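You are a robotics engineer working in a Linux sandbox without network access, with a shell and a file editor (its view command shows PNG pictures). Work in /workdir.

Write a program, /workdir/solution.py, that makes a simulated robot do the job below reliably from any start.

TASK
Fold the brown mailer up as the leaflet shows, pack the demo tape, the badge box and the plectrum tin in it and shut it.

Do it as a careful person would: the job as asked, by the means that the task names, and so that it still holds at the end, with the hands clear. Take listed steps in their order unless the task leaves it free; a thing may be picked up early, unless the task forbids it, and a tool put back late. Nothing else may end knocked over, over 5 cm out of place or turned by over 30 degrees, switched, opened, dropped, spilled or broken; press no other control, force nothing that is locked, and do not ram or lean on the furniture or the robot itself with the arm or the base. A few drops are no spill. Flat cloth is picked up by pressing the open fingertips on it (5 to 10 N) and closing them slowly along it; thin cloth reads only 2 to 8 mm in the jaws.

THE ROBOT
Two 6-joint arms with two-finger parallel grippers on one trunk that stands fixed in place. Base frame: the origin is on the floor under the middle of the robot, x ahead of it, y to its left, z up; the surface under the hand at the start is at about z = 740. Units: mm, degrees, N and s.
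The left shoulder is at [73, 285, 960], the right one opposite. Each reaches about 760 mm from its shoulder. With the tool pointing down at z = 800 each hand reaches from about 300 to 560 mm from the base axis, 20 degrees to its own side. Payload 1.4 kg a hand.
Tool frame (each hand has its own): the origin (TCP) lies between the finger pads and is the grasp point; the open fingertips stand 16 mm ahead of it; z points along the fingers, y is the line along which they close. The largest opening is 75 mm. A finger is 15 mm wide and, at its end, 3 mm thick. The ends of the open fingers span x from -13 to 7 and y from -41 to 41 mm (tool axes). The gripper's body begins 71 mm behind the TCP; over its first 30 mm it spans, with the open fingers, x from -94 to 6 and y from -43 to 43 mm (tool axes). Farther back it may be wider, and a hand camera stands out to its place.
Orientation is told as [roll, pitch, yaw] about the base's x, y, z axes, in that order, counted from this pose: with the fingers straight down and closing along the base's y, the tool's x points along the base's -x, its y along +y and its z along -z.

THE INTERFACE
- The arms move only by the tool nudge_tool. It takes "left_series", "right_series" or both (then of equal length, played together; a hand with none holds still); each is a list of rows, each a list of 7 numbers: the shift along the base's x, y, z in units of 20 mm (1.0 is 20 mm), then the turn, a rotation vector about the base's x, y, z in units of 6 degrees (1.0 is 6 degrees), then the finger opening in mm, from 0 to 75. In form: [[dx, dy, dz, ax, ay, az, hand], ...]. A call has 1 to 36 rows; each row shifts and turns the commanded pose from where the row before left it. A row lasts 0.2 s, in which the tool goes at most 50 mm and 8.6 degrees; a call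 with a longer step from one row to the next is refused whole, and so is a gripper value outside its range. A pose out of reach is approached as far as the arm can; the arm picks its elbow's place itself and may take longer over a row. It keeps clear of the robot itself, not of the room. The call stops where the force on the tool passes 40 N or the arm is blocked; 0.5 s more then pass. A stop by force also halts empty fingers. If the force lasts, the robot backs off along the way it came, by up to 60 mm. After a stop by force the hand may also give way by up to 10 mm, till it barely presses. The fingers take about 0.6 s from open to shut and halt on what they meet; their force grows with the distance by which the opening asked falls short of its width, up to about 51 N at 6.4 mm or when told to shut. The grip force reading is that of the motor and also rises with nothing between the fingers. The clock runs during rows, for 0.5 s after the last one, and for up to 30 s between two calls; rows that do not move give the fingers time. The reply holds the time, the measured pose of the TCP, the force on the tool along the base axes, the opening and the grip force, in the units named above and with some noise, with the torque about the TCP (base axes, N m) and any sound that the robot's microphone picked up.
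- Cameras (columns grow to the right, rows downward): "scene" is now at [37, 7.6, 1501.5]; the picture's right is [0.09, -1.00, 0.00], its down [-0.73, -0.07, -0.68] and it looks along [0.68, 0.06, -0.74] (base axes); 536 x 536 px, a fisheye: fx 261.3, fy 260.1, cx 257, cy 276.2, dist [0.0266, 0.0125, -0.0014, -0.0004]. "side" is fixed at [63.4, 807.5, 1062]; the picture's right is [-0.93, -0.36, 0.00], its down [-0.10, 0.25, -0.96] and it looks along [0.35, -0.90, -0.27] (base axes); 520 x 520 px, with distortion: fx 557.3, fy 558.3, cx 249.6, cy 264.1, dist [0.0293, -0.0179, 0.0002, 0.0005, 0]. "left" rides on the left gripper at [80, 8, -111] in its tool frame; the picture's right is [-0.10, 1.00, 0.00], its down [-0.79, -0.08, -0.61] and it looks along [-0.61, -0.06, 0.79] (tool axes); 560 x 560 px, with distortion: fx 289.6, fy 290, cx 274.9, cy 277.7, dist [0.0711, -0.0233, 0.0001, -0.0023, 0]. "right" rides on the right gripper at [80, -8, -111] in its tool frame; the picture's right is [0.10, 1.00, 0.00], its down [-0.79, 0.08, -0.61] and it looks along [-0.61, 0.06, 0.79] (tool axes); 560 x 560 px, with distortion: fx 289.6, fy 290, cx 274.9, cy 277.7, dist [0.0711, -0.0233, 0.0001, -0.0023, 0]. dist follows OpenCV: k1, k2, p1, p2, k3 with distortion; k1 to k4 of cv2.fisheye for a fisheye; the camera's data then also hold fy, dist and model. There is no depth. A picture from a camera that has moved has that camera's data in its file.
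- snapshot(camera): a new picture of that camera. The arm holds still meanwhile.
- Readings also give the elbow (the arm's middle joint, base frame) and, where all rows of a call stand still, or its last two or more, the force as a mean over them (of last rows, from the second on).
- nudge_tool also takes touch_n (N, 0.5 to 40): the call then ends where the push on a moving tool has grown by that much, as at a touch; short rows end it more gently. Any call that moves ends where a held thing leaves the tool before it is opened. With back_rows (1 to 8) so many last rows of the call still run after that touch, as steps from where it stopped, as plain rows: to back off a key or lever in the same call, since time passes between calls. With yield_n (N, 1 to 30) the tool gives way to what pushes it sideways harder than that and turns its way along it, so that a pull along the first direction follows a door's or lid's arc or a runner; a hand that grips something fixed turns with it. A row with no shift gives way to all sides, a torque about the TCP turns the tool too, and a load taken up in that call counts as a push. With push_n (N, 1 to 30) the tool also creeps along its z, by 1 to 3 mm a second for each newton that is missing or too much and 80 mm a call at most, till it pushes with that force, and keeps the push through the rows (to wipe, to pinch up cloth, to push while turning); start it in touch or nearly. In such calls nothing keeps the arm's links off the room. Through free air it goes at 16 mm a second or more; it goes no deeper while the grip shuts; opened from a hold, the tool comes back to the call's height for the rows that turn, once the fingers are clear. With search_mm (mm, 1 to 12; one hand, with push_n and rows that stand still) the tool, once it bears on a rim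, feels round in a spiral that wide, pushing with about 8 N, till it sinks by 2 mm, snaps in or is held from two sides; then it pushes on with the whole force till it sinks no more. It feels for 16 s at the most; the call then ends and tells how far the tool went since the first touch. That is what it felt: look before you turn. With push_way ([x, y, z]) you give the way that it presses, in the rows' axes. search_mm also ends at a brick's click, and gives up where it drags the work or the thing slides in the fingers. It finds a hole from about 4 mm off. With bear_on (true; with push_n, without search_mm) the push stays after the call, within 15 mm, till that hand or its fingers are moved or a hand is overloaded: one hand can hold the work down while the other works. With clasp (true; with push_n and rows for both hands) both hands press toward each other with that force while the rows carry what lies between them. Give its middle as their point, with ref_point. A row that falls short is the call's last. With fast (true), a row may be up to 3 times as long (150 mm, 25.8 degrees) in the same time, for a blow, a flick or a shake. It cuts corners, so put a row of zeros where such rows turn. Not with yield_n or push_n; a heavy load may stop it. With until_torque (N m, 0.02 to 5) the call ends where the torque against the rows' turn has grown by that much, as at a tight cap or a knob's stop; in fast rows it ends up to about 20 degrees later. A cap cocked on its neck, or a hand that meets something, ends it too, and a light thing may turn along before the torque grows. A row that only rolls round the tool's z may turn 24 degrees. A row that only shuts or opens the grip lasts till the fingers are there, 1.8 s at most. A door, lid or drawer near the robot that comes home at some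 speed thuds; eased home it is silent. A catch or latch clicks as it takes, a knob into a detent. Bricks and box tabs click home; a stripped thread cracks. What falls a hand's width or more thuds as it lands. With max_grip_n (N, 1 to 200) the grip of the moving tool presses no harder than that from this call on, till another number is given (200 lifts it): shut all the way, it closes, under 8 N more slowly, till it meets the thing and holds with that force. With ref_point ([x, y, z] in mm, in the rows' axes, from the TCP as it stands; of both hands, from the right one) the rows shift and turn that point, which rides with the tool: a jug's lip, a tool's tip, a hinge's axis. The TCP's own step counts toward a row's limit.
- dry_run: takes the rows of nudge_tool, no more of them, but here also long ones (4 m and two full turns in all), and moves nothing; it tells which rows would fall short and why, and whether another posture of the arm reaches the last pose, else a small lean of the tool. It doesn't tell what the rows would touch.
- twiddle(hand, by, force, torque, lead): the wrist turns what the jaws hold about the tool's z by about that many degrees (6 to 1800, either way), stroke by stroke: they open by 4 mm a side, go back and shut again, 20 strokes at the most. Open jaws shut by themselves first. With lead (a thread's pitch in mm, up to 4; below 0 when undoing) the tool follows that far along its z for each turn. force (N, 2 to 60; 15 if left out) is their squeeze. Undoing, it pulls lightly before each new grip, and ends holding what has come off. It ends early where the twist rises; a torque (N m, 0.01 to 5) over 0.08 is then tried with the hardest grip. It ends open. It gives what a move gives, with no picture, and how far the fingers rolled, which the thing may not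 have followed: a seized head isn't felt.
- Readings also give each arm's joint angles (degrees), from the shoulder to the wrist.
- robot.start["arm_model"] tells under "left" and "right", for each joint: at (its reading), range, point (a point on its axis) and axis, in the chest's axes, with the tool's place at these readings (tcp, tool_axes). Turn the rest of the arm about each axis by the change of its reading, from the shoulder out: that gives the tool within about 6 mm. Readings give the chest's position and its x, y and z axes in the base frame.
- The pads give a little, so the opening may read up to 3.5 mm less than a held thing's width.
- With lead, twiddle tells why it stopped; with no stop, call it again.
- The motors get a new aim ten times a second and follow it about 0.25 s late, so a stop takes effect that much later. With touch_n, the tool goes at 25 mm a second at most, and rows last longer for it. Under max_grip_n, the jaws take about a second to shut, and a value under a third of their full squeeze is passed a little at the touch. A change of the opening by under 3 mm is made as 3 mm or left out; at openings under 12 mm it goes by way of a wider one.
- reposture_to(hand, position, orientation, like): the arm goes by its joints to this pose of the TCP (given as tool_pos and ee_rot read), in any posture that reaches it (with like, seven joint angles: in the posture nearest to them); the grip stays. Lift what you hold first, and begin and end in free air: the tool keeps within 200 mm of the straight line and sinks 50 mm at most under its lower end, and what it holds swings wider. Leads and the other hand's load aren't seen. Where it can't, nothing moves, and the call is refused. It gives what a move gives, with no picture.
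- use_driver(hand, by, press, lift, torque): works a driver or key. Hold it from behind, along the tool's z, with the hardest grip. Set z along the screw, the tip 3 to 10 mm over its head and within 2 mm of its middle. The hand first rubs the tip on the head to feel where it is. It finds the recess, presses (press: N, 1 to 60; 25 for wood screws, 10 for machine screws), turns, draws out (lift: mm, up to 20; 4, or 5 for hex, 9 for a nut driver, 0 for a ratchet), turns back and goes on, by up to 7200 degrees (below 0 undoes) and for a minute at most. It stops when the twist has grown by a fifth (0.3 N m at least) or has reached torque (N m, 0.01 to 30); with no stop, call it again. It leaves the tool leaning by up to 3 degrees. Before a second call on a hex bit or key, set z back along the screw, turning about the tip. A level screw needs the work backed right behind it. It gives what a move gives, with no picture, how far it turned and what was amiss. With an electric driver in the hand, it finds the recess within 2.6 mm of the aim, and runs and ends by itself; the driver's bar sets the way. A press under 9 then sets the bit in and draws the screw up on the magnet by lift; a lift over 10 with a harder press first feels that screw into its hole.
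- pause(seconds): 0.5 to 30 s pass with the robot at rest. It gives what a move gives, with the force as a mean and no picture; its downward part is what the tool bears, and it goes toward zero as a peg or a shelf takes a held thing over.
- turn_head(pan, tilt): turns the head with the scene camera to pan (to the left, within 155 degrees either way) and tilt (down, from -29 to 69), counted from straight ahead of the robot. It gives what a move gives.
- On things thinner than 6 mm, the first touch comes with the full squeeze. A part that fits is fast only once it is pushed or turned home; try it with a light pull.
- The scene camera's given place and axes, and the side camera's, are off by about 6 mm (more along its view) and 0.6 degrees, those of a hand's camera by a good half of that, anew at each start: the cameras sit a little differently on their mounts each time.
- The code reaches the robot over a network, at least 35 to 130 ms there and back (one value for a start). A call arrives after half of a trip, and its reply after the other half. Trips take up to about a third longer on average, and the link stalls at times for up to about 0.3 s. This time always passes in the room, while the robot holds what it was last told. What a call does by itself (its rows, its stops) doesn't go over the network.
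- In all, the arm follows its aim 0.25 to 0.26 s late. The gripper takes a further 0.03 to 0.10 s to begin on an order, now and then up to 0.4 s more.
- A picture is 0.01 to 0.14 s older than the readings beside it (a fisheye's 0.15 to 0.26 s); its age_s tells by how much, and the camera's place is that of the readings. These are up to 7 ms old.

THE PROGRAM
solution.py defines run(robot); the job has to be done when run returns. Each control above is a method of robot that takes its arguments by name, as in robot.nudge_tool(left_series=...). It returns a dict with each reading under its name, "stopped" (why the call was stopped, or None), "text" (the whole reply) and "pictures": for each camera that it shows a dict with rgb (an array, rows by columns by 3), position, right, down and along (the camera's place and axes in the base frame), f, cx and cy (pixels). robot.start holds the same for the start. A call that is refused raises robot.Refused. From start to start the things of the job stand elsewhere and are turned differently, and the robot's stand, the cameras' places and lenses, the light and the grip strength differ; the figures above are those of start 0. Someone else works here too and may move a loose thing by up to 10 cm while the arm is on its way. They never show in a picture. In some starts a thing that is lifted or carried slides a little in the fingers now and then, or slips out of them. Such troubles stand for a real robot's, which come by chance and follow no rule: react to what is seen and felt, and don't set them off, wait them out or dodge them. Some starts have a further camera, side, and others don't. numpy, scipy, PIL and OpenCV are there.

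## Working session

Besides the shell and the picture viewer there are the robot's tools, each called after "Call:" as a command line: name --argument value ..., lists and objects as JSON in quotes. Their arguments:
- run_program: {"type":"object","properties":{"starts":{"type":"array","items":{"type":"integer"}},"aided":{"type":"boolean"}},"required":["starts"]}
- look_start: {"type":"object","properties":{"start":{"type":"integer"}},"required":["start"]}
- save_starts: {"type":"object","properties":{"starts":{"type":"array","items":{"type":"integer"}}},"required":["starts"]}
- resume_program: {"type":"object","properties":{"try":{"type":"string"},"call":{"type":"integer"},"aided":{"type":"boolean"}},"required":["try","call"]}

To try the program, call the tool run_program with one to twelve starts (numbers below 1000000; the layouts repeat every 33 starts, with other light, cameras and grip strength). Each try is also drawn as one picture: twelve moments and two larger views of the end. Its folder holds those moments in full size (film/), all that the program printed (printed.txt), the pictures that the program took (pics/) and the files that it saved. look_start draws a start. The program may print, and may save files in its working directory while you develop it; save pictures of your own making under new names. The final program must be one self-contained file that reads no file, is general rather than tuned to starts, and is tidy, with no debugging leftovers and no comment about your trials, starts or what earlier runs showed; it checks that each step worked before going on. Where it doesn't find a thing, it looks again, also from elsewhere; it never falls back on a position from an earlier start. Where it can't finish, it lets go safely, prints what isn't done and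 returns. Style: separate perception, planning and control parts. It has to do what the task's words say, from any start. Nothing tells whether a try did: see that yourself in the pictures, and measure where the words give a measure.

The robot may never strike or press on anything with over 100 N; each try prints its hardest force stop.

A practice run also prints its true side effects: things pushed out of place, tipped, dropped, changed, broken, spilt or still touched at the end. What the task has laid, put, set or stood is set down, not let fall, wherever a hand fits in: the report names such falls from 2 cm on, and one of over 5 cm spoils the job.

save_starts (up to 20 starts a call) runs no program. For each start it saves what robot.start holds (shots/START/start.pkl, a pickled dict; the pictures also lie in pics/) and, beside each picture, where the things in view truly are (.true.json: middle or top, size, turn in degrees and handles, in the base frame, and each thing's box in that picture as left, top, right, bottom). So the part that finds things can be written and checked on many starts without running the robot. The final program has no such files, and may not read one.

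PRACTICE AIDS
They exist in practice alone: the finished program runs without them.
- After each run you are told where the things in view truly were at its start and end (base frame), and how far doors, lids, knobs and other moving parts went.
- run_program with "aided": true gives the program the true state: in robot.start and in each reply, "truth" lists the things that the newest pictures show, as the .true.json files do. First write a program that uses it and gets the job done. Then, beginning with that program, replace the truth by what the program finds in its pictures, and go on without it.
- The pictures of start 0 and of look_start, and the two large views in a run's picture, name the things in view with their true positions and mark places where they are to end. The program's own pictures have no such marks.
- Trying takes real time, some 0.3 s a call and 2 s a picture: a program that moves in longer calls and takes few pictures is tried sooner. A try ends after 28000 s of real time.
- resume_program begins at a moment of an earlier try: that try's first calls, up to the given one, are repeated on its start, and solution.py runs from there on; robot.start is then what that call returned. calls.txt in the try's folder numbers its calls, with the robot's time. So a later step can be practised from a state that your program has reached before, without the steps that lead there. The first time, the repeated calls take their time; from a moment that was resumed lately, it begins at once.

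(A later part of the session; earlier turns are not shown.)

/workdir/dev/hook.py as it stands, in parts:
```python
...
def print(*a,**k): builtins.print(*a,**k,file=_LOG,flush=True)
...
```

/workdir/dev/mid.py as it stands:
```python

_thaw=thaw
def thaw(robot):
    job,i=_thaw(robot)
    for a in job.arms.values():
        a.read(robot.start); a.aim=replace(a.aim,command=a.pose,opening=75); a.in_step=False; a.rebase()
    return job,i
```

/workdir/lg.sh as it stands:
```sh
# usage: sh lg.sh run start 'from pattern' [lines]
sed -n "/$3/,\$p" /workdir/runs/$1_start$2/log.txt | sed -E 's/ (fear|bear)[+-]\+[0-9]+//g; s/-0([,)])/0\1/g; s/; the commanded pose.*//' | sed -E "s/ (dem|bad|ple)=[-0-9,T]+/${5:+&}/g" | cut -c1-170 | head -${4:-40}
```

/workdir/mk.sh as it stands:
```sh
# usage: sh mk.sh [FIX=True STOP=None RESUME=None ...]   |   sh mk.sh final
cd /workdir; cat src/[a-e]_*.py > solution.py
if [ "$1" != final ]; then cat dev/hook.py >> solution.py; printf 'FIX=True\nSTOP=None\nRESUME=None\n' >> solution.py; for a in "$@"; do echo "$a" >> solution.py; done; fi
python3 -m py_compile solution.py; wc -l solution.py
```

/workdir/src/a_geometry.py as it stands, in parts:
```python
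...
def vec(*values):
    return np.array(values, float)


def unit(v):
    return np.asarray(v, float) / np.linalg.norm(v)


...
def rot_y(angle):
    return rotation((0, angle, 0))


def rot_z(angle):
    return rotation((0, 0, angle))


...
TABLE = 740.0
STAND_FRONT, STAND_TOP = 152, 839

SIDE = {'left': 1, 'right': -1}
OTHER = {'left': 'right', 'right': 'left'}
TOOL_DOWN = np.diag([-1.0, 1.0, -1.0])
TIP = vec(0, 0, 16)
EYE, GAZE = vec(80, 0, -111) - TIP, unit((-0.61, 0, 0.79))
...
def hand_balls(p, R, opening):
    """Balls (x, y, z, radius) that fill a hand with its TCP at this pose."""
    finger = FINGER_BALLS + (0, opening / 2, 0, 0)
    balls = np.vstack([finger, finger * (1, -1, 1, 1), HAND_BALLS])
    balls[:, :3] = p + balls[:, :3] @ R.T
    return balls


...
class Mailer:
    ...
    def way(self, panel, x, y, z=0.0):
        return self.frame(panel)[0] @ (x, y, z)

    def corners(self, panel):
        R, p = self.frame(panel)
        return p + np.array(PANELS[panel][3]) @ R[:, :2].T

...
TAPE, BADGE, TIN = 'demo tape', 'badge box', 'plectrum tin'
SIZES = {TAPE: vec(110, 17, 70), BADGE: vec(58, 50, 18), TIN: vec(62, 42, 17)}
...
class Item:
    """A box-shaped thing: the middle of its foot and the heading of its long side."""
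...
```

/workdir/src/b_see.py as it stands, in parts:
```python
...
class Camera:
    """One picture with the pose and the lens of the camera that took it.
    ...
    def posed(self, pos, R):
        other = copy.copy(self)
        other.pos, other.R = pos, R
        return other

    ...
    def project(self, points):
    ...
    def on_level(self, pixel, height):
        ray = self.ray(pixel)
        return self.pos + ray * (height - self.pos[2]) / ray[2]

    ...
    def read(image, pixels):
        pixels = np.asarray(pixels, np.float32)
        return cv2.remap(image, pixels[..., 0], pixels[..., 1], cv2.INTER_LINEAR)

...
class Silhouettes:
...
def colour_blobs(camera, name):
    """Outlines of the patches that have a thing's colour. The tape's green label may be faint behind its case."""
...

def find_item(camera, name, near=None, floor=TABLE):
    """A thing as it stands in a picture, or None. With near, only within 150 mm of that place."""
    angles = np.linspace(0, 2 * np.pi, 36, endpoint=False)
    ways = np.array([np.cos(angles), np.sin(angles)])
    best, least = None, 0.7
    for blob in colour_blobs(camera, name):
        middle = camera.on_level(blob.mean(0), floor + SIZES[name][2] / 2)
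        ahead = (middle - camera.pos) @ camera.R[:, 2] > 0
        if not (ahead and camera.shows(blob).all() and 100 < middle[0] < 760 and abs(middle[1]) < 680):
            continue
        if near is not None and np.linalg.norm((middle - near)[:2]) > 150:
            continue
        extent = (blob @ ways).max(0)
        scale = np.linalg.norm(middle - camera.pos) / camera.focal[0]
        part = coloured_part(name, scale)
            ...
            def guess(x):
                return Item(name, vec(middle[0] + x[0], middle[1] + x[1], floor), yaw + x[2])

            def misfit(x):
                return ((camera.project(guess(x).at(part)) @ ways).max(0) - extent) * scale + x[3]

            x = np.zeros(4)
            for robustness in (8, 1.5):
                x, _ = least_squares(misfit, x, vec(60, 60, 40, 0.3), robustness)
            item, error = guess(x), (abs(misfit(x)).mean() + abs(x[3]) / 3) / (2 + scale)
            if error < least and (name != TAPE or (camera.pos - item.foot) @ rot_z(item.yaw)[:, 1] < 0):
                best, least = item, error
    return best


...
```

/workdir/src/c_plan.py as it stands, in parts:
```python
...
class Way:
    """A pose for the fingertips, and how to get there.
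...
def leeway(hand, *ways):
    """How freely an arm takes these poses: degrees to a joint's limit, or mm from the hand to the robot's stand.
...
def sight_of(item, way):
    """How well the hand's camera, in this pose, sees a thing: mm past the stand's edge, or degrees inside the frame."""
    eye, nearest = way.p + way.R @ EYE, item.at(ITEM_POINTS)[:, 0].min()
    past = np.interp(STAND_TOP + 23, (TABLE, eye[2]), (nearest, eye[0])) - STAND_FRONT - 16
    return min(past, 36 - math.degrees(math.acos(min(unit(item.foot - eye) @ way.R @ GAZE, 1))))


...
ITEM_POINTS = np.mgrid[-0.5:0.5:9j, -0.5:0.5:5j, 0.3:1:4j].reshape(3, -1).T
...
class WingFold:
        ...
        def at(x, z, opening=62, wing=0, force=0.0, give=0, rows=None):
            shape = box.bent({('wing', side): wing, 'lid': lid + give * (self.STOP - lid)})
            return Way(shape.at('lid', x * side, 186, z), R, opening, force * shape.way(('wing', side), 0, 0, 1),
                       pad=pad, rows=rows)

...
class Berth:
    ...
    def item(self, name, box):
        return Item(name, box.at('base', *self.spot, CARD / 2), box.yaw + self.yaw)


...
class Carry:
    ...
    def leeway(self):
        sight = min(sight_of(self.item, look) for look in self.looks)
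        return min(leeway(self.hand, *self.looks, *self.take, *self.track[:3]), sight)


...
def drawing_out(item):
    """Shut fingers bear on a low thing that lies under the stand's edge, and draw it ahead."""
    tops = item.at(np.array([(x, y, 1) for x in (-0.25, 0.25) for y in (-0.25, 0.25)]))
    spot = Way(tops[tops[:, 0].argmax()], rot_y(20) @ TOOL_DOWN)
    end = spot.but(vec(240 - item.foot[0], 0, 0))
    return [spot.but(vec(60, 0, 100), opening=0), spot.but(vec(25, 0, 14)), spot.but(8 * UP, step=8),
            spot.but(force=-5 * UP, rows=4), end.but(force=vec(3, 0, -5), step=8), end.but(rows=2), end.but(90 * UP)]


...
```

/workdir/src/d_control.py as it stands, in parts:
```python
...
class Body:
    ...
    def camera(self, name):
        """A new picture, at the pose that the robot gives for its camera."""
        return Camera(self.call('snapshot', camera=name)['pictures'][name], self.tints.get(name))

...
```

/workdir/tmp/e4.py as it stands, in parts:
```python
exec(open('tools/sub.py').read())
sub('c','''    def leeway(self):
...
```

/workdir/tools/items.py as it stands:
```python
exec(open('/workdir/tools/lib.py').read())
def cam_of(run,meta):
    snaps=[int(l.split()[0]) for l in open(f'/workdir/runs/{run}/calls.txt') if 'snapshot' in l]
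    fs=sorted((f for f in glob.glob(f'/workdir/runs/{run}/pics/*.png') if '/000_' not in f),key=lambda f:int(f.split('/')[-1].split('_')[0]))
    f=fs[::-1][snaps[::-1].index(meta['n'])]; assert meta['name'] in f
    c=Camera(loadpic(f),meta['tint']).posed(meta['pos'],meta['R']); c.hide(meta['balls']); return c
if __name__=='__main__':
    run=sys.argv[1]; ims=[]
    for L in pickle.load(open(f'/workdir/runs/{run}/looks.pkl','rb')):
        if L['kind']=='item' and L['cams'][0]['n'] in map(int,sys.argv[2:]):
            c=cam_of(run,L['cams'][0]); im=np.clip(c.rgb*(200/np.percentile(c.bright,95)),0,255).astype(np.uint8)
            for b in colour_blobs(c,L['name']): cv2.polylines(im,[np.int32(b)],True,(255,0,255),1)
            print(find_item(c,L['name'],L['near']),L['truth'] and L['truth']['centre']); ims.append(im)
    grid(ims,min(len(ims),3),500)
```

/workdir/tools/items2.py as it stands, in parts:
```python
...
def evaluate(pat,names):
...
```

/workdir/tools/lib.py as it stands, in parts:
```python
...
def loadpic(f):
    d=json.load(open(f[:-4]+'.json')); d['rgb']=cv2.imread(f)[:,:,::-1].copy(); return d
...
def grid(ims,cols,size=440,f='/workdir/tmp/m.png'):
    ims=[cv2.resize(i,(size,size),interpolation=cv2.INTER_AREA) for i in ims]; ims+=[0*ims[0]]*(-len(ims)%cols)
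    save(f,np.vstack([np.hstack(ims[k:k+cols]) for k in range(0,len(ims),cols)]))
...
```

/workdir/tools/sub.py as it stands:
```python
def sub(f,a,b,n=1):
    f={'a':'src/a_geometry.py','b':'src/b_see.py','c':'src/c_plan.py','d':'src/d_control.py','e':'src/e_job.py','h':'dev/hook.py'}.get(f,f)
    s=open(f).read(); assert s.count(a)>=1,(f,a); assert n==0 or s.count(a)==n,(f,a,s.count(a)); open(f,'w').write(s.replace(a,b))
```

View /workdir/tmp/m.png

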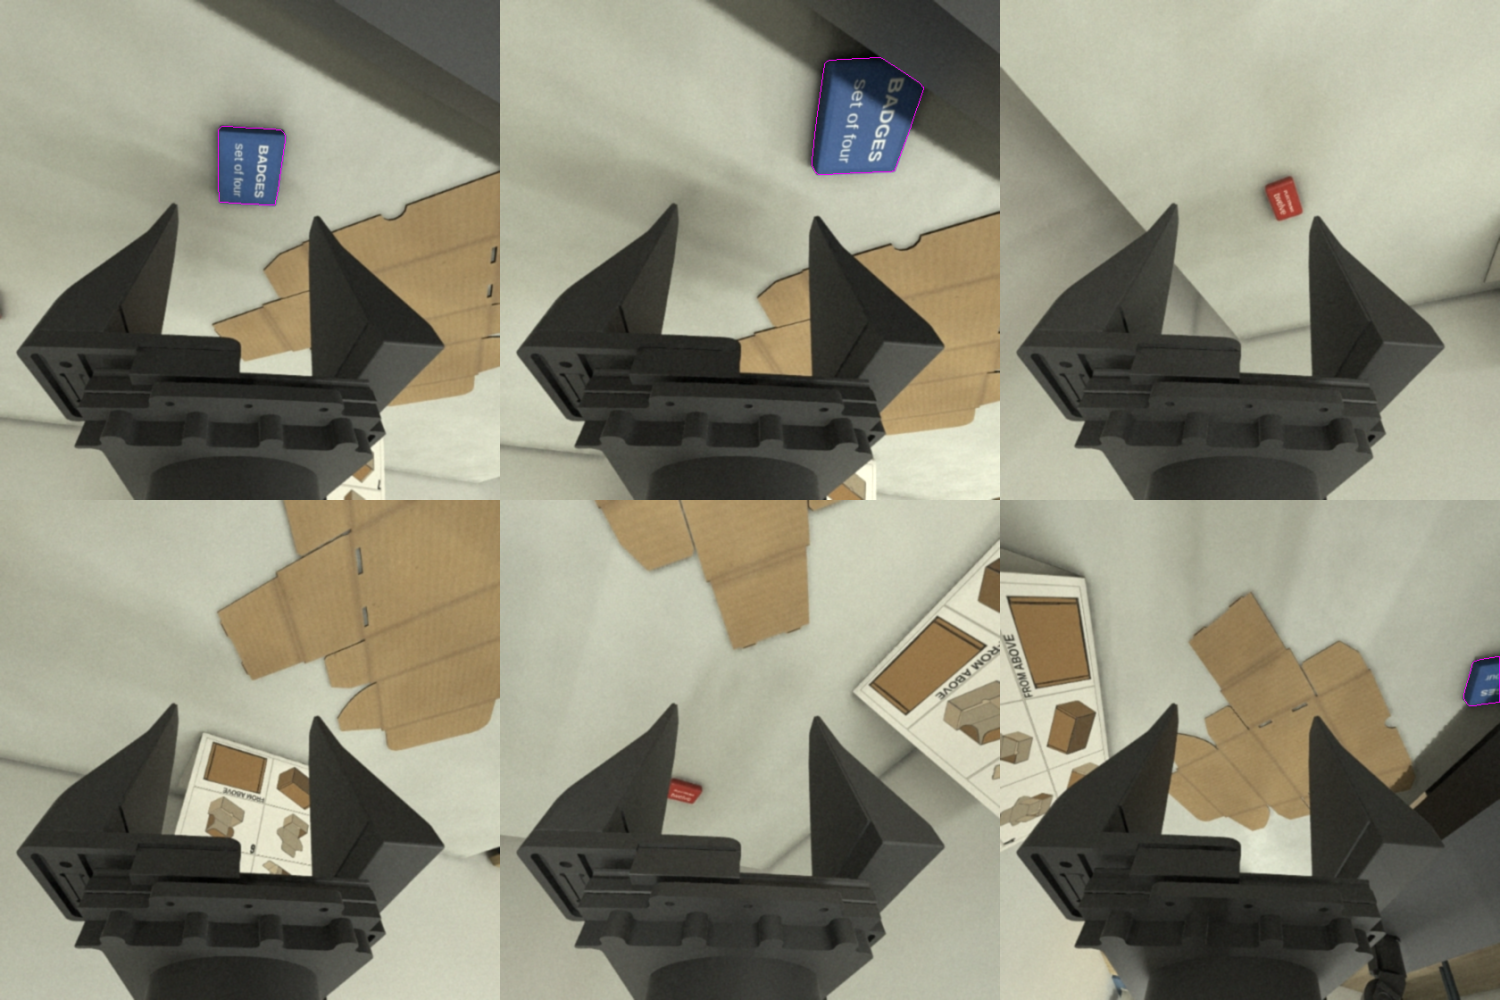

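```bash
cd /workdir && python3 - <<'EOF'
exec(open('/workdir/tools/lib.py').read())
ims=[cv2.imread(f'/workdir/runs/099_start26/pics/{n}.png')[...,::-1] for n in ('124_scene','126_right')]
grid(ims,2,560)
for L in pickle.load(open('/workdir/runs/099_start26/looks.pkl','rb')):
    if L['kind']=='item' and L['cams'][0]['n']==65:
        meta=L['cams'][0]; c=Camera(loadpic('/workdir/runs/099_start26/pics/126_right.png'),meta['tint']).posed(meta['pos'],meta['R'])
        print(c.pos,[ (b.mean(0),len(b)) for b in colour_blobs(c,BADGE)], c.project(Item(BADGE,vec(169,-187,740),27).at([(x,y,1) for x in (-.5,.5) for y in (-.5,.5)])))
EOF
grep -n "^def blobs" -A22 src/b_see.py; sed -n 8,40p src/b_see.py
```

```text
[ 245.09 -177.69 1003.34] [(array([246.84, 142.47]), 35)] [[209.62  99.39]
 [271.03  72.94]
 [240.84 175.96]
 [298.82 151.46]]
367:def blobs(strength):
368-    """Convex outlines of the patches where the strength passes 1, each drawn at half of its contrast."""
369-    mask = cv2.morphologyEx((strength > 1).astype(np.uint8), cv2.MORPH_OPEN, np.ones((3, 3), np.uint8))
370-    count, labels, boxes, _ = cv2.connectedComponentsWithStats(cv2.dilate(mask, np.ones((5, 5), np.uint8)))
371-    for index in range(1, count):
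372-        left, top, width, height, area = boxes[index]
373-        if area > 90:
374-            window = np.s_[top:top + height, left:left + width]
375-            patch = strength[window] * (labels[window] == index)
376-            fine = cv2.resize(patch.astype(np.float32), None, fx=3, fy=3, interpolation=cv2.INTER_LINEAR)
377-            inside = (fine > np.median(patch[patch > 1]) / 2).astype(np.uint8)
378-            points = cv2.findNonZero(cv2.morphologyEx(inside, cv2.MORPH_OPEN, np.ones((7, 7), np.uint8)))
379-            if points is not None:
380-                yield (cv2.convexHull(points)[:, 0] - 1) / 3 + (left, top)
381-
382-
383-def colour_blobs(camera, name):
384-    """Outlines of the patches that have a thing's colour. The tape's green label may be faint behind its case."""
385-    if name != TAPE:
386-        return blobs({BADGE: camera.warmth / -0.16, TIN: camera.greenness / -0.07}[name] * (camera.bright > 12))
387-    label = cv2.GaussianBlur(camera.greenness, (0, 0), 0.9) * (camera.bright > 12)
388-    dim = camera.bright < 0.8 * np.percentile(camera.bright, 80)
389-    return itertools.chain(blobs(label / 0.028), blobs(label * dim / 0.014))
class Camera:
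    """One picture with the pose and the lens of the camera that took it.

    Colours are told as warmth (blue to brown) and greenness (red to green), both counted from the tint of the
    pale table. Where the tint isn't given, the picture's own pale parts tell it.
    """

    def __init__(self, picture, tint=None):
        self.pos = vec(*picture['position'])
        u, _, v = np.linalg.svd(np.column_stack([picture['right'], picture['down'], picture['along']]))
        self.R = u @ v
        self.focal = vec(picture['f'], picture.get('fy', picture['f']))
        self.centre = vec(picture['cx'], picture['cy'])
        self.lens = np.r_[picture.get('dist', ()), np.zeros(5)][:5]
        self.fisheye = picture.get('model') == 'fisheye'
        self.rgb = cv2.GaussianBlur(np.asarray(picture['rgb'], np.float32), (0, 0), 0.7)
        self.size = vec(*self.rgb.shape[1::-1])
        red, green, blue = cv2.split(self.rgb + 8)
        self.bright = self.rgb.mean(2)
        self.lit = self.bright > 0.45 * np.percentile(self.bright, 80)
        warmth = (red - blue) / (red + blue)
        greenness = 0.42 * warmth + (green - red) / (green + red)
        if tint is None:
            tint = np.percentile(warmth[self.lit], 20), np.median(greenness[self.lit])
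        self.tint, self.warmth, self.greenness = tint, warmth - float(tint[0]), greenness - float(tint[1])
        self.clear = np.ones_like(self.bright)

    def posed(self, pos, R):
        other = copy.copy(self)
        other.pos, other.R = pos, R
        return other

    def nudged(self, change):
```

View /workdir/tmp/m.png

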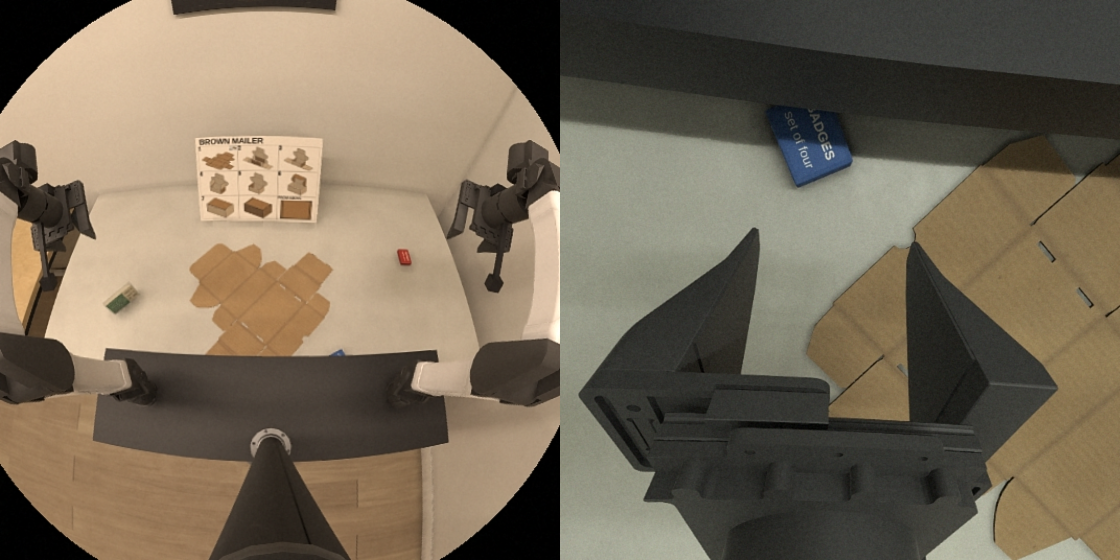

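```bash
cd /workdir && python3 - <<'EOF'
exec(open('/workdir/tools/items.py').read().split("if __name__")[0])
def col(c,u,v0,v1):
    return [(v,int(c.bright[v,u-3:u+4].mean())) for v in range(v0,v1,3)]
Ls={L['cams'][0]['n']:L['cams'][0] for L in pickle.load(open('/workdir/runs/099_start26/looks.pkl','rb')) if L['kind']=='item'}
c=Camera(loadpic('/workdir/runs/099_start26/pics/126_right.png'),Ls[65]['tint']).posed(Ls[65]['pos'],Ls[65]['R'])
s=Camera(loadpic('/workdir/runs/099_start26/pics/124_scene.png'),Ls[63]['tint']).posed(Ls[63]['pos'],Ls[63]['R'])
print(col(c,330,40,135)); print(col(s,200,340,362))
for cam,px in ((c,(330,62)),(c,(330,114)),(s,(200,354))):
    print(cam.pos,[np.round(cam.on_level(np.array(px,float),z)[[0,2]]) for z in (760,780,800,840,860)])
Ls={L['cams'][0]['n']:L['cams'][0] for L in pickle.load(open('/workdir/runs/097_start26/looks.pkl','rb')) if L['kind']=='item'}
for n in (95,97):
    k=cam_of('097_start26',Ls[n]); b=list(colour_blobs(k,BADGE))[0]; P=np.array([k.on_level(p,758) for p in b]); print(k.pos,P[:,0].min())
b=list(colour_blobs(c,BADGE))[0]; P=np.array([c.on_level(p,758) for p in b]); print(c.pos,P[:,0].min())
b=list(colour_blobs(s,BADGE)); print([np.array([s.on_level(p,758) for p in x])[:,0].min() for x in b])
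EOF
sed -n 106,113p src/b_see.py; grep -n "def coloured_part" -A14 src/b_see.py; sed -n 60,74p src/b_see.py
```

```text
[(40, 62), (43, 63), (46, 65), (49, 64), (52, 62), (55, 62), (58, 62), (61, 31), (64, 33), (67, 32), (70, 34), (73, 34), (76, 32), (79, 33), (82, 32), (85, 34), (88, 34), (91, 35), (94, 34), (97, 35), (100, 36), (103, 37), (106, 37), (109, 38), (112, 37), (115, 39), (118, 43), (121, 52), (124, 53), (127, 54), (130, 57), (133, 54)]
[(340, 74), (343, 68), (346, 68), (349, 69), (352, 69), (355, 69), (358, 68), (361, 67)]
[ 245.09 -177.69 1003.34] [array([121., 760.]), array([131., 780.]), array([141., 800.]), array([162., 840.]), array([172., 860.])]
[ 245.09 -177.69 1003.34] [array([155., 760.]), array([163., 780.]), array([170., 800.]), array([185., 840.]), array([192., 860.])]
[  21.47    6.37 1488.72] [array([148., 760.]), array([145., 780.]), array([141., 800.]), array([135., 840.]), array([131., 860.])]
[ 188.75 -278.69  920.69] 164.67345500131955
[ 190.6  -279.63  957.63] 165.4382550494436
[ 245.09 -177.69 1003.34] 157.11512220150692
[np.float64(188.25068277701862)]

def near_edge(camera):
    """The x from which on the pale table is seen. Nearer than that there is the floor or the robot's stand."""
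    x, y = np.meshgrid(np.arange(STAND_FRONT, 380, 3), np.arange(-450, 450, 10), indexing='ij')
    pale = camera.read(camera.card_evidence(), camera.project(np.stack([x, y, np.full(x.shape, TABLE)], -1))) < -0.5
    return x[pale.mean(1) < 0.2].max(initial=STAND_FRONT) + 3


354:def coloured_part(name, pixel):
355-    """Corners, as shares of a thing's size, of the part of it that its colour gives away.
356-
357-    The corners are blunted as pixels of that many mm blur them.
358-    """
359-    low, high, blunt = {TAPE: ((-0.455, -0.38, 0.07), (0.125, -0.38, 0.97), 2.6 * pixel * vec(1, 0, 1)),
360-                        BADGE: ((-0.49, -0.49, 0.1), (0.49, 0.49, 0.97), 0.8 * pixel * vec(1, 1, 0)),
361-                        TIN: ((-0.49, -0.49, 0.15), (0.49, 0.49, 0.92), (4 + 0.5 * pixel) * vec(1, 1, 0))}[name]
362-    signs = np.array([(x, y, z) for x in (1, -1) for y in (1, -1) for z in (1, -1)])
363-    corners = np.where(signs > 0, high, low)
364-    return np.vstack([corners - signs * cut for cut in np.diag(blunt / SIZES[name]) if cut.any()])
365-
366-
367-def blobs(strength):
368-    """Convex outlines of the patches where the strength passes 1, each drawn at half of its contrast."""

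    def shows(self, pixels, border=2):
        return ((pixels > border) & (pixels < self.size - 1 - border)).all(-1)

    def ray(self, pixel):
        """Line of sight through a pixel, found by refining the lens-free guess."""
        slope = (pixel - self.centre) / self.focal
        for _ in range(12):
            slope = slope + (pixel - self.project(self.pos + self.R @ (*slope, 1))) / self.focal
        return self.R @ (*slope, 1)

    def on_level(self, pixel, height):
        ray = self.ray(pixel)
        return self.pos + ray * (height - self.pos[2]) / ray[2]
```

```bash
cd /workdir && cat > tmp/t.py <<'EOF'
exec(open("/workdir/tools/mc.py").read().rsplit("if __name__",1)[0])
for pitch in (28,36,44,50):
  for x in (255,290,320,350):
    out=[]
    for y in (170,400):
        w=Way(vec(x,-y,855),rot_y(pitch)@TOOL_DOWN); eye=w.p+w.R@EYE
        out.append(round(leeway('right',w)))
    lim=169-37*(eye[0]-169)/(eye[2]-795); off=math.degrees(math.acos(unit(vec(135,-y,758)-eye)@w.R@GAZE))
    print(pitch,x,out,round(lim),round(off),round((hand_balls(w.p-w.R@TIP,w.R,75)@(0,0,1,-1)).min()))
EOF
python3 tmp/t.py
```

```text
28 255 [15, 15] 156 34 853
28 290 [10, 11] 150 40 853
28 320 [6, 7] 144 45 853
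28 350 [0, 2] 139 49 853
36 255 [8, 9] 152 29 852
36 290 [3, 3] 146 35 852
36 320 [-3, -2] 141 40 852
36 350 [-10, -8] 135 44 852
44 255 [1, 2] 148 25 837
44 290 [-5, -4] 142 31 837
44 320 [-12, -10] 137 35 837
44 350 [-21, -18] 131 39 837
50 255 [-4, -3] 145 22 826
50 290 [-11, -10] 139 28 826
50 320 [-19, -17] 133 32 826
50 350 [-30, -27] 128 35 826
```

```bash
cd /workdir && python3 - <<'EOF'
exec(open('/workdir/tools/items.py').read().split("if __name__")[0])
Ls={L['cams'][0]['n']:L['cams'][0] for L in pickle.load(open('/workdir/runs/099_start26/looks.pkl','rb')) if L['kind']=='item'}
s=Camera(loadpic('/workdir/runs/099_start26/pics/124_scene.png'),Ls[63]['tint']).posed(Ls[63]['pos'],Ls[63]['R'])
rgb=cv2.imread('/workdir/runs/099_start26/pics/124_scene.png'); print(rgb.shape)
k=536/560
for px in ((106,349),(437,350),(93,440),(448,442),(200,354),(270,356)):
    print(px,np.round(s.on_level(np.array(px,float)*k,860)))
print(s.project(np.array([(169,y,860.) for y in (-380,0,380)]))/k)
EOF
```

```text
(536, 536, 3)
(106, 349) [165. 425. 860.]
(437, 350) [ 166. -444.  860.]
(93, 440) [-72. 427. 860.]
(448, 442) [ -77. -440.  860.]
(200, 354) [169. 165. 860.]
(270, 356) [168.  -1. 860.]
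[[416.94 350.38]
 [269.53 355.51]
 [120.82 348.72]]
```

```bash
cd /workdir && cat > tmp/e.py <<'EOF'
exec(open('tools/sub.py').read())
sub('a','''STAND_FRONT, STAND_TOP = 152, 839
''','''STAND_FRONT, STAND_TOP = 152, 839
DECK_FRONT, DECK_END, DECK_LEVELS = 169, 435, vec(795, 860)
''')
sub('b','''def find_item(camera, name, near=None, floor=TABLE):''','''def past_deck(eye, points):
    """By how many mm the lines of sight to these points miss the deck of the robot's stand."""
    shares = np.clip((DECK_LEVELS[:, None] - points[:, 2]) / (eye[2] - points[:, 2]), 0, 1)
    crossings = points + shares[..., None] * (eye - points)
    return np.maximum(crossings[..., 0] - DECK_FRONT, abs(crossings[..., 1]) - DECK_END).min(0)


def unhidden(eye, corners):
    """Corners of what the deck leaves to be seen of a convex body."""
    past = past_deck(eye, corners)
    seen, hidden = past > 0, past <= 0
    shares = past[seen, None] / (past[seen, None] - past[hidden])
    cuts = corners[seen, None] + shares[..., None] * (corners[hidden] - corners[seen, None])
    return np.vstack([corners[seen], cuts.reshape(-1, 3)]) if seen.any() else corners


def find_item(camera, name, near=None):''')
sub('b','''camera.on_level(blob.mean(0), floor + SIZES''','''camera.on_level(blob.mean(0), TABLE + SIZES''')
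sub('b','''middle[1] + x[1], floor), yaw + x[2])''','''middle[1] + x[1], TABLE), yaw + x[2])''')
sub('b','''                return ((camera.project(guess(x).at(part)) @ ways).max(0) - extent) * scale + x[3]
''','''                outline = camera.project(unhidden(camera.pos, guess(x).at(part)))
                return ((outline @ ways).max(0) - extent) * scale + x[3]
''')
sub('b','''            if error < least and (name != TAPE or (camera.pos - item.foot) @ rot_z(item.yaw)[:, 1] < 0):
''','''            facing = name != TAPE or (camera.pos - item.foot) @ rot_z(item.yaw)[:, 1] < 0
            if error < least and facing and past_deck(camera.pos, item.at(part)).mean() > -5:
''')
sub('c','''    eye, nearest = way.p + way.R @ EYE, item.at(ITEM_POINTS)[:, 0].min()
    past = np.interp(STAND_TOP + 23, (TABLE, eye[2]), (nearest, eye[0])) - STAND_FRONT - 16
    return min(past, 36 - math.degrees(math.acos(min(unit(item.foot - eye) @ way.R @ GAZE, 1))))
''','''    eye = way.p + way.R @ EYE
    off_axis = math.degrees(math.acos(min(unit(item.foot - eye) @ way.R @ GAZE, 1)))
    return min(past_deck(eye, item.at(ITEM_POINTS)).min(), 36 - off_axis)
''')
sub('c','''mm past the stand's edge, or''','''mm past the deck, or''')
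sub('c','''a low thing that lies under the stand's edge,''','''a low thing that lies partly under the deck,''')
EOF
python3 tmp/e.py; grep -n "floor=" src/*.py dev/hook.py tools/*.py; cat tools/items2.py | head -30; python3 - <<'EOF'
exec(open('/workdir/tools/items.py').read().split("if __name__")[0])
Ls={L['cams'][0]['n']:L['cams'][0] for L in pickle.load(open('/workdir/runs/099_start26/looks.pkl','rb')) if L['kind']=='item'}
c=Camera(loadpic('/workdir/runs/099_start26/pics/126_right.png'),Ls[65]['tint']).posed(Ls[65]['pos'],Ls[65]['R'])
s=Camera(loadpic('/workdir/runs/099_start26/pics/124_scene.png'),Ls[63]['tint']).posed(Ls[63]['pos'],Ls[63]['R'])
print(find_item(c,BADGE),find_item(s,BADGE))
Ls={L['cams'][0]['n']:L['cams'][0] for L in pickle.load(open('/workdir/runs/097_start26/looks.pkl','rb')) if L['kind']=='item'}
for n in (93,95,97): print(find_item(cam_of('097_start26',Ls[n]),BADGE))
EOF
```

```text
__name__='x'
exec(open('/workdir/tools/items.py').read())
import os
def all_looks(pat):
    for f in sorted(glob.glob(f'/workdir/runs/{pat}/looks.pkl')):
        run=f.split('/')[-2]
        if 'resumed' in open(f[:-9]+'log.txt').read(200): continue
        for L in pickle.load(open(f,'rb')):
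            if L['kind']=='item' and L['truth'] and L['cams'][0]['n']>70: yield run,L
def evaluate(pat,names):
    res={}
    for run,L in all_looks(pat):
        if L['name'] not in names: continue
        c=cam_of(run,L['cams'][0]); it=find_item(c,L['name'],L['near']); t=L['truth']; key=(L['name'],L['cams'][0]['name']=='scene')
        if it is None: print('none',run,L['cams'][0]['n'],key,t['centre']); continue
        d=(it.foot-t['centre']-vec(*L['off'][:2],0))[:2]@rot_z(t['yaw'])[:2,:2]; e=np.r_[d,wrap(it.yaw-t['yaw'],180)]
        res.setdefault(key,[]).append(e)
    for k,v in res.items(): print(k,len(v),'mean',np.mean(v,0),'sd',np.std(v,0),'max',np.abs(v).max(0))
Item(name='badge box', foot=array([ 176.21, -190.93,  740.  ]), yaw=np.float64(27.007287471174205)) None
Item(name='badge box', foot=array([ 259.31, -244.68,  740.  ]), yaw=np.float64(19.746798102757083))
Item(name='badge box', foot=array([ 190.61, -200.11,  740.  ]), yaw=np.float64(27.236958714627093))
Item(name='badge box', foot=array([ 177.35, -191.03,  740.  ]), yaw=np.float64(28.708920374463588))
```

```bash
cd /workdir && time python3 - <<'EOF'
exec(open('/workdir/tools/items2.py').read())
evaluate('09[578]_*',list(SIZES))
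EOF
python3 tools/fake.py 2 32 26 23 8 4 2>&1 | tr '\n' ';'; sh mk.sh FIX=False "STOP='fold the front wall'" "RESUME='097_start26'" && cat dev/mid.py >> solution.py
```

```text
none 097_start26 99 ('badge box', True) [169.0, -187.0, 749.0]
none 097_start26 101 ('badge box', False) [169.0, -187.0, 749.0]
none 097_start26 103 ('badge box', False) [169.0, -187.0, 749.0]
none 097_start26 105 ('badge box', False) [169.0, -187.0, 749.0]
none 097_start26 107 ('badge box', False) [169.0, -187.0, 749.0]
none 097_start26 109 ('badge box', False) [169.0, -187.0, 749.0]
none 097_start26 111 ('badge box', False) [169.0, -187.0, 749.0]
none 097_start26 113 ('badge box', False) [169.0, -187.0, 749.0]
none 097_start26 115 ('badge box', False) [169.0, -187.0, 749.0]
none 097_start26 117 ('badge box', False) [169.0, -187.0, 749.0]
none 097_start26 119 ('badge box', False) [169.0, -187.0, 749.0]
none 097_start26 121 ('badge box', False) [169.0, -187.0, 749.0]
none 097_start26 123 ('badge box', False) [169.0, -187.0, 749.0]
none 097_start26 125 ('badge box', True) [169.0, -187.0, 749.0]
none 097_start26 127 ('badge box', False) [169.0, -187.0, 749.0]
none 097_start26 129 ('badge box', False) [169.0, -187.0, 749.0]
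none 097_start26 131 ('badge box', False) [169.0, -187.0, 749.0]
none 097_start26 133 ('badge box', False) [169.0, -187.0, 749.0]
none 097_start26 135 ('badge box', False) [169.0, -187.0, 749.0]
none 097_start26 137 ('badge box', False) [169.0, -187.0, 749.0]
none 097_start26 139 ('badge box', False) [169.0, -187.0, 749.0]
none 097_start26 141 ('badge box', False) [169.0, -187.0, 749.0]
none 097_start26 143 ('badge box', False) [169.0, -187.0, 749.0]
none 097_start26 145 ('badge box', False) [169.0, -187.0, 749.0]
none 097_start26 147 ('badge box', False) [169.0, -187.0, 749.0]
none 097_start26 149 ('badge box', False) [169.0, -187.0, 749.0]
none 097_start32 121 ('badge box', False) [186.0, -470.0, 749.0]
('demo tape', True) 25 mean [-1.78  2.7   1.18] sd [1.88 3.72 1.79] max [5.45 8.1  6.5 ]
('plectrum tin', False) 60 mean [ 0.48  0.14 -0.06] sd [2.27 1.43 0.58] max [7.72 5.37 1.91]
('plectrum tin', True) 23 mean [ 1.04 -0.17  0.41] sd [2.42 3.94 1.31] max [4.77 7.08 3.28]
('badge box', False) 63 mean [-0.22 -0.19  0.08] sd [2.19 2.11 0.47] max [10.46 10.32  1.71]
('badge box', True) 21 mean [-0.53  0.44  3.72] sd [ 2.48  3.97 17.6 ] max [ 5.61  6.68 82.33]
('demo tape', False) 61 mean [-0.48  0.32 -0.21] sd [1.93 2.22 0.6 ] max [4.81 5.82 2.56]
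start 32 82 ;   ('leeway right', 'pose_both', 'pose_both:49') 2;start 26 80;start 23 80;start 8 80;start 4 83;2484 solution.py
real	0m20.257s
user	0m18.330s
sys	0m0.449s
```

Call:
resume_program --try "097_start26" --call 98 --aided true

```text
start 26: the program ran to its end; ended at 204 s after 33 calls; force stops 0; side effects: none; picture: runs/100_start26/film.png
truly, at the start (base frame, mm): brown mailer middle [325.0, -2.0, 741.0], turned -42.0 degrees; demo tape middle [333.0, 431.0, 775.0], turned -89.0 degrees; brown mailer inside top [328.0, 1.0, 743.0], turned -42.0 degrees; badge box middle [252.0, -240.0, 749.0], turned 19.0 degrees; plectrum tin middle [536.0, -248.0, 748.0], turned -59.0 degrees; brown mailer left back ear middle [301.0, 141.0, 741.0], turned to 0.0 degrees (shut 90.0, open 0.0); brown mailer left outer wall middle [230.0, 83.0, 741.0], turned to -0.0 degrees (shut 90.0, open 0.0); brown mailer left lid wing middle [367.0, 206.0, 741.0], turned to 0.0 degrees (shut 90.0, open 0.0); brown mailer back wall middle [387.0, 68.0, 741.0], turned to -0.0 degrees (shut 90.0, open 0.0); brown mailer left wall top middle [200.0, 109.0, 741.0], turned to 0.0 degrees (shut 90.0, open 0.0); brown mailer right front ear middle [349.0, -145.0, 741.0], turned to -0.0 degrees (shut 90.0, open 0.0); brown mailer lid middle [447.0, 136.0, 741.0], turned to -0.0 degrees (shut 90.0, open 0.0); brown mailer left inner wall middle [170.0, 135.0, 741.0], turned to 0.0 degrees (shut 90.0, open 0.0); brown mailer front wall middle [264.0, -71.0, 741.0], turned to 0.0 degrees (shut 90.0, open 0.0); brown mailer left front ear middle [180.0, 4.0, 741.0], turned to -0.0 degrees (shut 90.0, open 0.0); brown mailer right outer wall middle [420.0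, -86.0, 741.0], turned to -0.0 degrees (shut 90.0, open 0.0)
truly, at the end (base frame, mm): brown mailer middle [325.0, -2.0, 741.0], turned -42.0 degrees; demo tape middle [345.0, 471.0, 775.0], turned -46.0 degrees; brown mailer inside top [328.0, 1.0, 743.0], turned -42.0 degrees; badge box middle [349.0, -467.0, 749.0], turned 0.0 degrees; plectrum tin middle [526.0, -468.0, 748.0], turned 0.0 degrees; brown mailer left lid wing middle [367.0, 206.0, 741.0], turned to 0.0 degrees (shut 90.0, open 0.0)
truly, parts that move: brown mailer left back ear turns from 90 (shut) to 0 (open) degrees: 0 at the start, 0 to 0 on the way, 0 at the end; brown mailer left outer wall turns from 90 (shut) to 0 (open) degrees: -0 at the start, -0 to -0 on the way, -0 at the end; brown mailer left lid wing turns from 90 (shut) to 0 (open) degrees: 0 at the start, 0 to 0 on the way, 0 at the end; brown mailer back wall turns from 90 (shut) to 0 (open) degrees: -0 at the start, -0 to -0 on the way, -0 at the end; brown mailer left wall top turns from 90 (shut) to 0 (open) degrees: 0 at the start, 0 to 0 on the way, 0 at the end; brown mailer right front ear turns from 90 (shut) to 0 (open) degrees: -0 at the start, -0 to -0 on the way, -0 at the end; brown mailer lid turns from 90 (shut) to 0 (open) degrees: -0 at the start, -0 to -0 on the way, -0 at the end; brown mailer left inner wall turns from 90 (shut) to 0 (open) degrees: 0 at the start, 0 to 0 on the way, 0 at the end
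```

```bash
cd /workdir && sh lg.sh 100 26 'resumed' 40 1 | cut -c1-140; sh lg.sh 097 32 '^11[5-9]' 22 1 | cut -c1-140; python3 tools/items.py 097_start32 121
```

```text
resumed /workdir/runs/097_start26/steps.pkl make room for it
== 59 make room for it sim 0 real 2 edge 194
60 pose_both @=325,-2,-42 dem=345,471,775,-46 bad=169,-187,749,27 ple=526,-468,748,0 
63 ITEM badge box scene none 
64 locate l(-273,302,356) F(-1,0,0) e(1,1,-3) r(-1,0,0) w75.0 r(49,-174,115) F(0,-1,0) e(-3,-1,1) r(0,0,0) w75.0  
65 ITEM badge box right (0,1,0) 
67 ITEM plectrum tin scene (3,-6,1) 
69 ITEM demo tape scene (-1,1,0) 
71 attempt r(72,-188,106) F(0,0,-1) e(0,1,0) r(0,0,0) w0.0 bad=229,-188,749,27 
73 ITEM badge box scene (-1,-1,-2) 
74 seen_after r(59,-182,86) F(0,-1,0) e(-2,1,-1) r(0,0,0) w74.5  
75 ITEM badge box right (-1,1,0) 
76 seen_after r(56,-192,48) F(1,-1,1) e(0,-1,-1) r(0,0,0) w74.5  
77 ITEM badge box right (0,1,0) 
78 take r(52,-204,5) F(-1,0,1) e(0,-2,0) r(0,0,0) w74.5  
79 width r(53,-203,4) F(0,0,-1) e(1,-1,0) r(0,0,0) w64.4  
80 grip r(53,-202,5) F(-1,-1,0) e(1,0,0) r(0,0,0) w48.7 bad=230,-188,749,27 
81 carry r(54,-201,36) F(0,0,-1) e(1,1,0) r(0,0,0) w48.7 bad=231,-187,781,27,T1 
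82 carry r(328,-330,35) F(-2,0,0) e(1,-1,-2) r(0,0,0) w48.7 bad=350,-468,778,0 
83 carry r(327,-329,6) F(0,-1,3) e(0,0,1) r(0,0,0) w48.7 bad=349,-467,749,0 
84 leave r(326,-328,83) F(0,0,-1) e(-1,0,-1) r(0,0,0) w74.8  
86 ITEM badge box scene (2,-7,1) 
90 SURVEY 606/620=0.98 0.2s d (-1,1,1)  
== 90 fold the front wall sim 200 real 62
END @=325,-2,-42 dem=345,471,775,-46 bad=349,-467,749,0 ple=526,-468,748,0 sim 204 real 66
117 CAL 8 [-0.4  0.   0. ] left [ 0.  -0.1  0.2  0.1  0.2  2.2] [ 1.5  1.1 -1.3] right [-0.1  0.4  0.3  1.7 -0.6  4.1] [ 9.3 -3.  -2.5]
== 117 make room for it sim 177 real 253 edge 185
119 ITEM badge box scene none 
120 locate r(1,350,218) F(2,-1,-1) e(1,0,0) r(0,0,0) w74.9 l(-70,-530,358) F(-1,0,-1) e(-1,0,0) r(0,0,0) w74.9  
121 ITEM badge box right none 
122 locate r(0,350,219) F(-2,2,1) e(0,-1,1) r(0,0,0) w74.9 l(-70,-530,358) F(-1,0,1) e(-1,0,0) r(0,0,0) w74.9  
123 ITEM badge box right (2,-1,-1) 
125 ITEM plectrum tin scene (0,-1,1) 
127 ITEM demo tape scene (0,4,0) 
128 seen_after r(173,314,81) F(0,-1,1) e(3,-4,1) r(0,0,0) w74.9  
129 ITEM badge box right (1,-1,0) 
130 seen_after r(191,310,46) F(0,0,1) e(3,-3,0) r(0,0,0) w74.9  
131 ITEM badge box right (1,-1,0) 
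132 take r(212,306,6) F(0,0,0) e(3,-2,1) r(0,0,0) w74.9  
133 width r(212,306,6) F(0,1,0) e(3,-3,0) r(0,0,0) w64.0  
134 grip r(212,306,6) F(-1,-1,0) e(3,-2,0) r(0,0,0) w48.6 bad=186,-469,749,175 
135 carry r(208,309,38) F(1,0,-1) e(-1,0,0) r(0,0,0) w48.6 bad=190,-472,781,175,T1 
136 carry r(101,309,36) F(3,-1,-1) e(2,0,-2) r(0,0,0) w48.6 bad=297,-456,780,174,T1 
137 carry r(104,308,8) F(0,0,3) e(5,-1,3) r(-1,-1,0) w48.6 bad=294,-454,752,174,T1 
138 leave r(99,311,84) F(1,0,-1) e(0,1,-1) r(0,0,0) w74.9 bad=294,-455,751,174,T2 
140 ITEM badge box scene (0,-3,-1) 
141 seen_after r(104,312,89) F(0,0,1) e(3,0,-1) r(0,0,0) w74.9  
None [186.0, -470.0, 749.0]
```

```bash
cd /workdir && sh mk.sh FIX=False
```

```text
2482 solution.py
```

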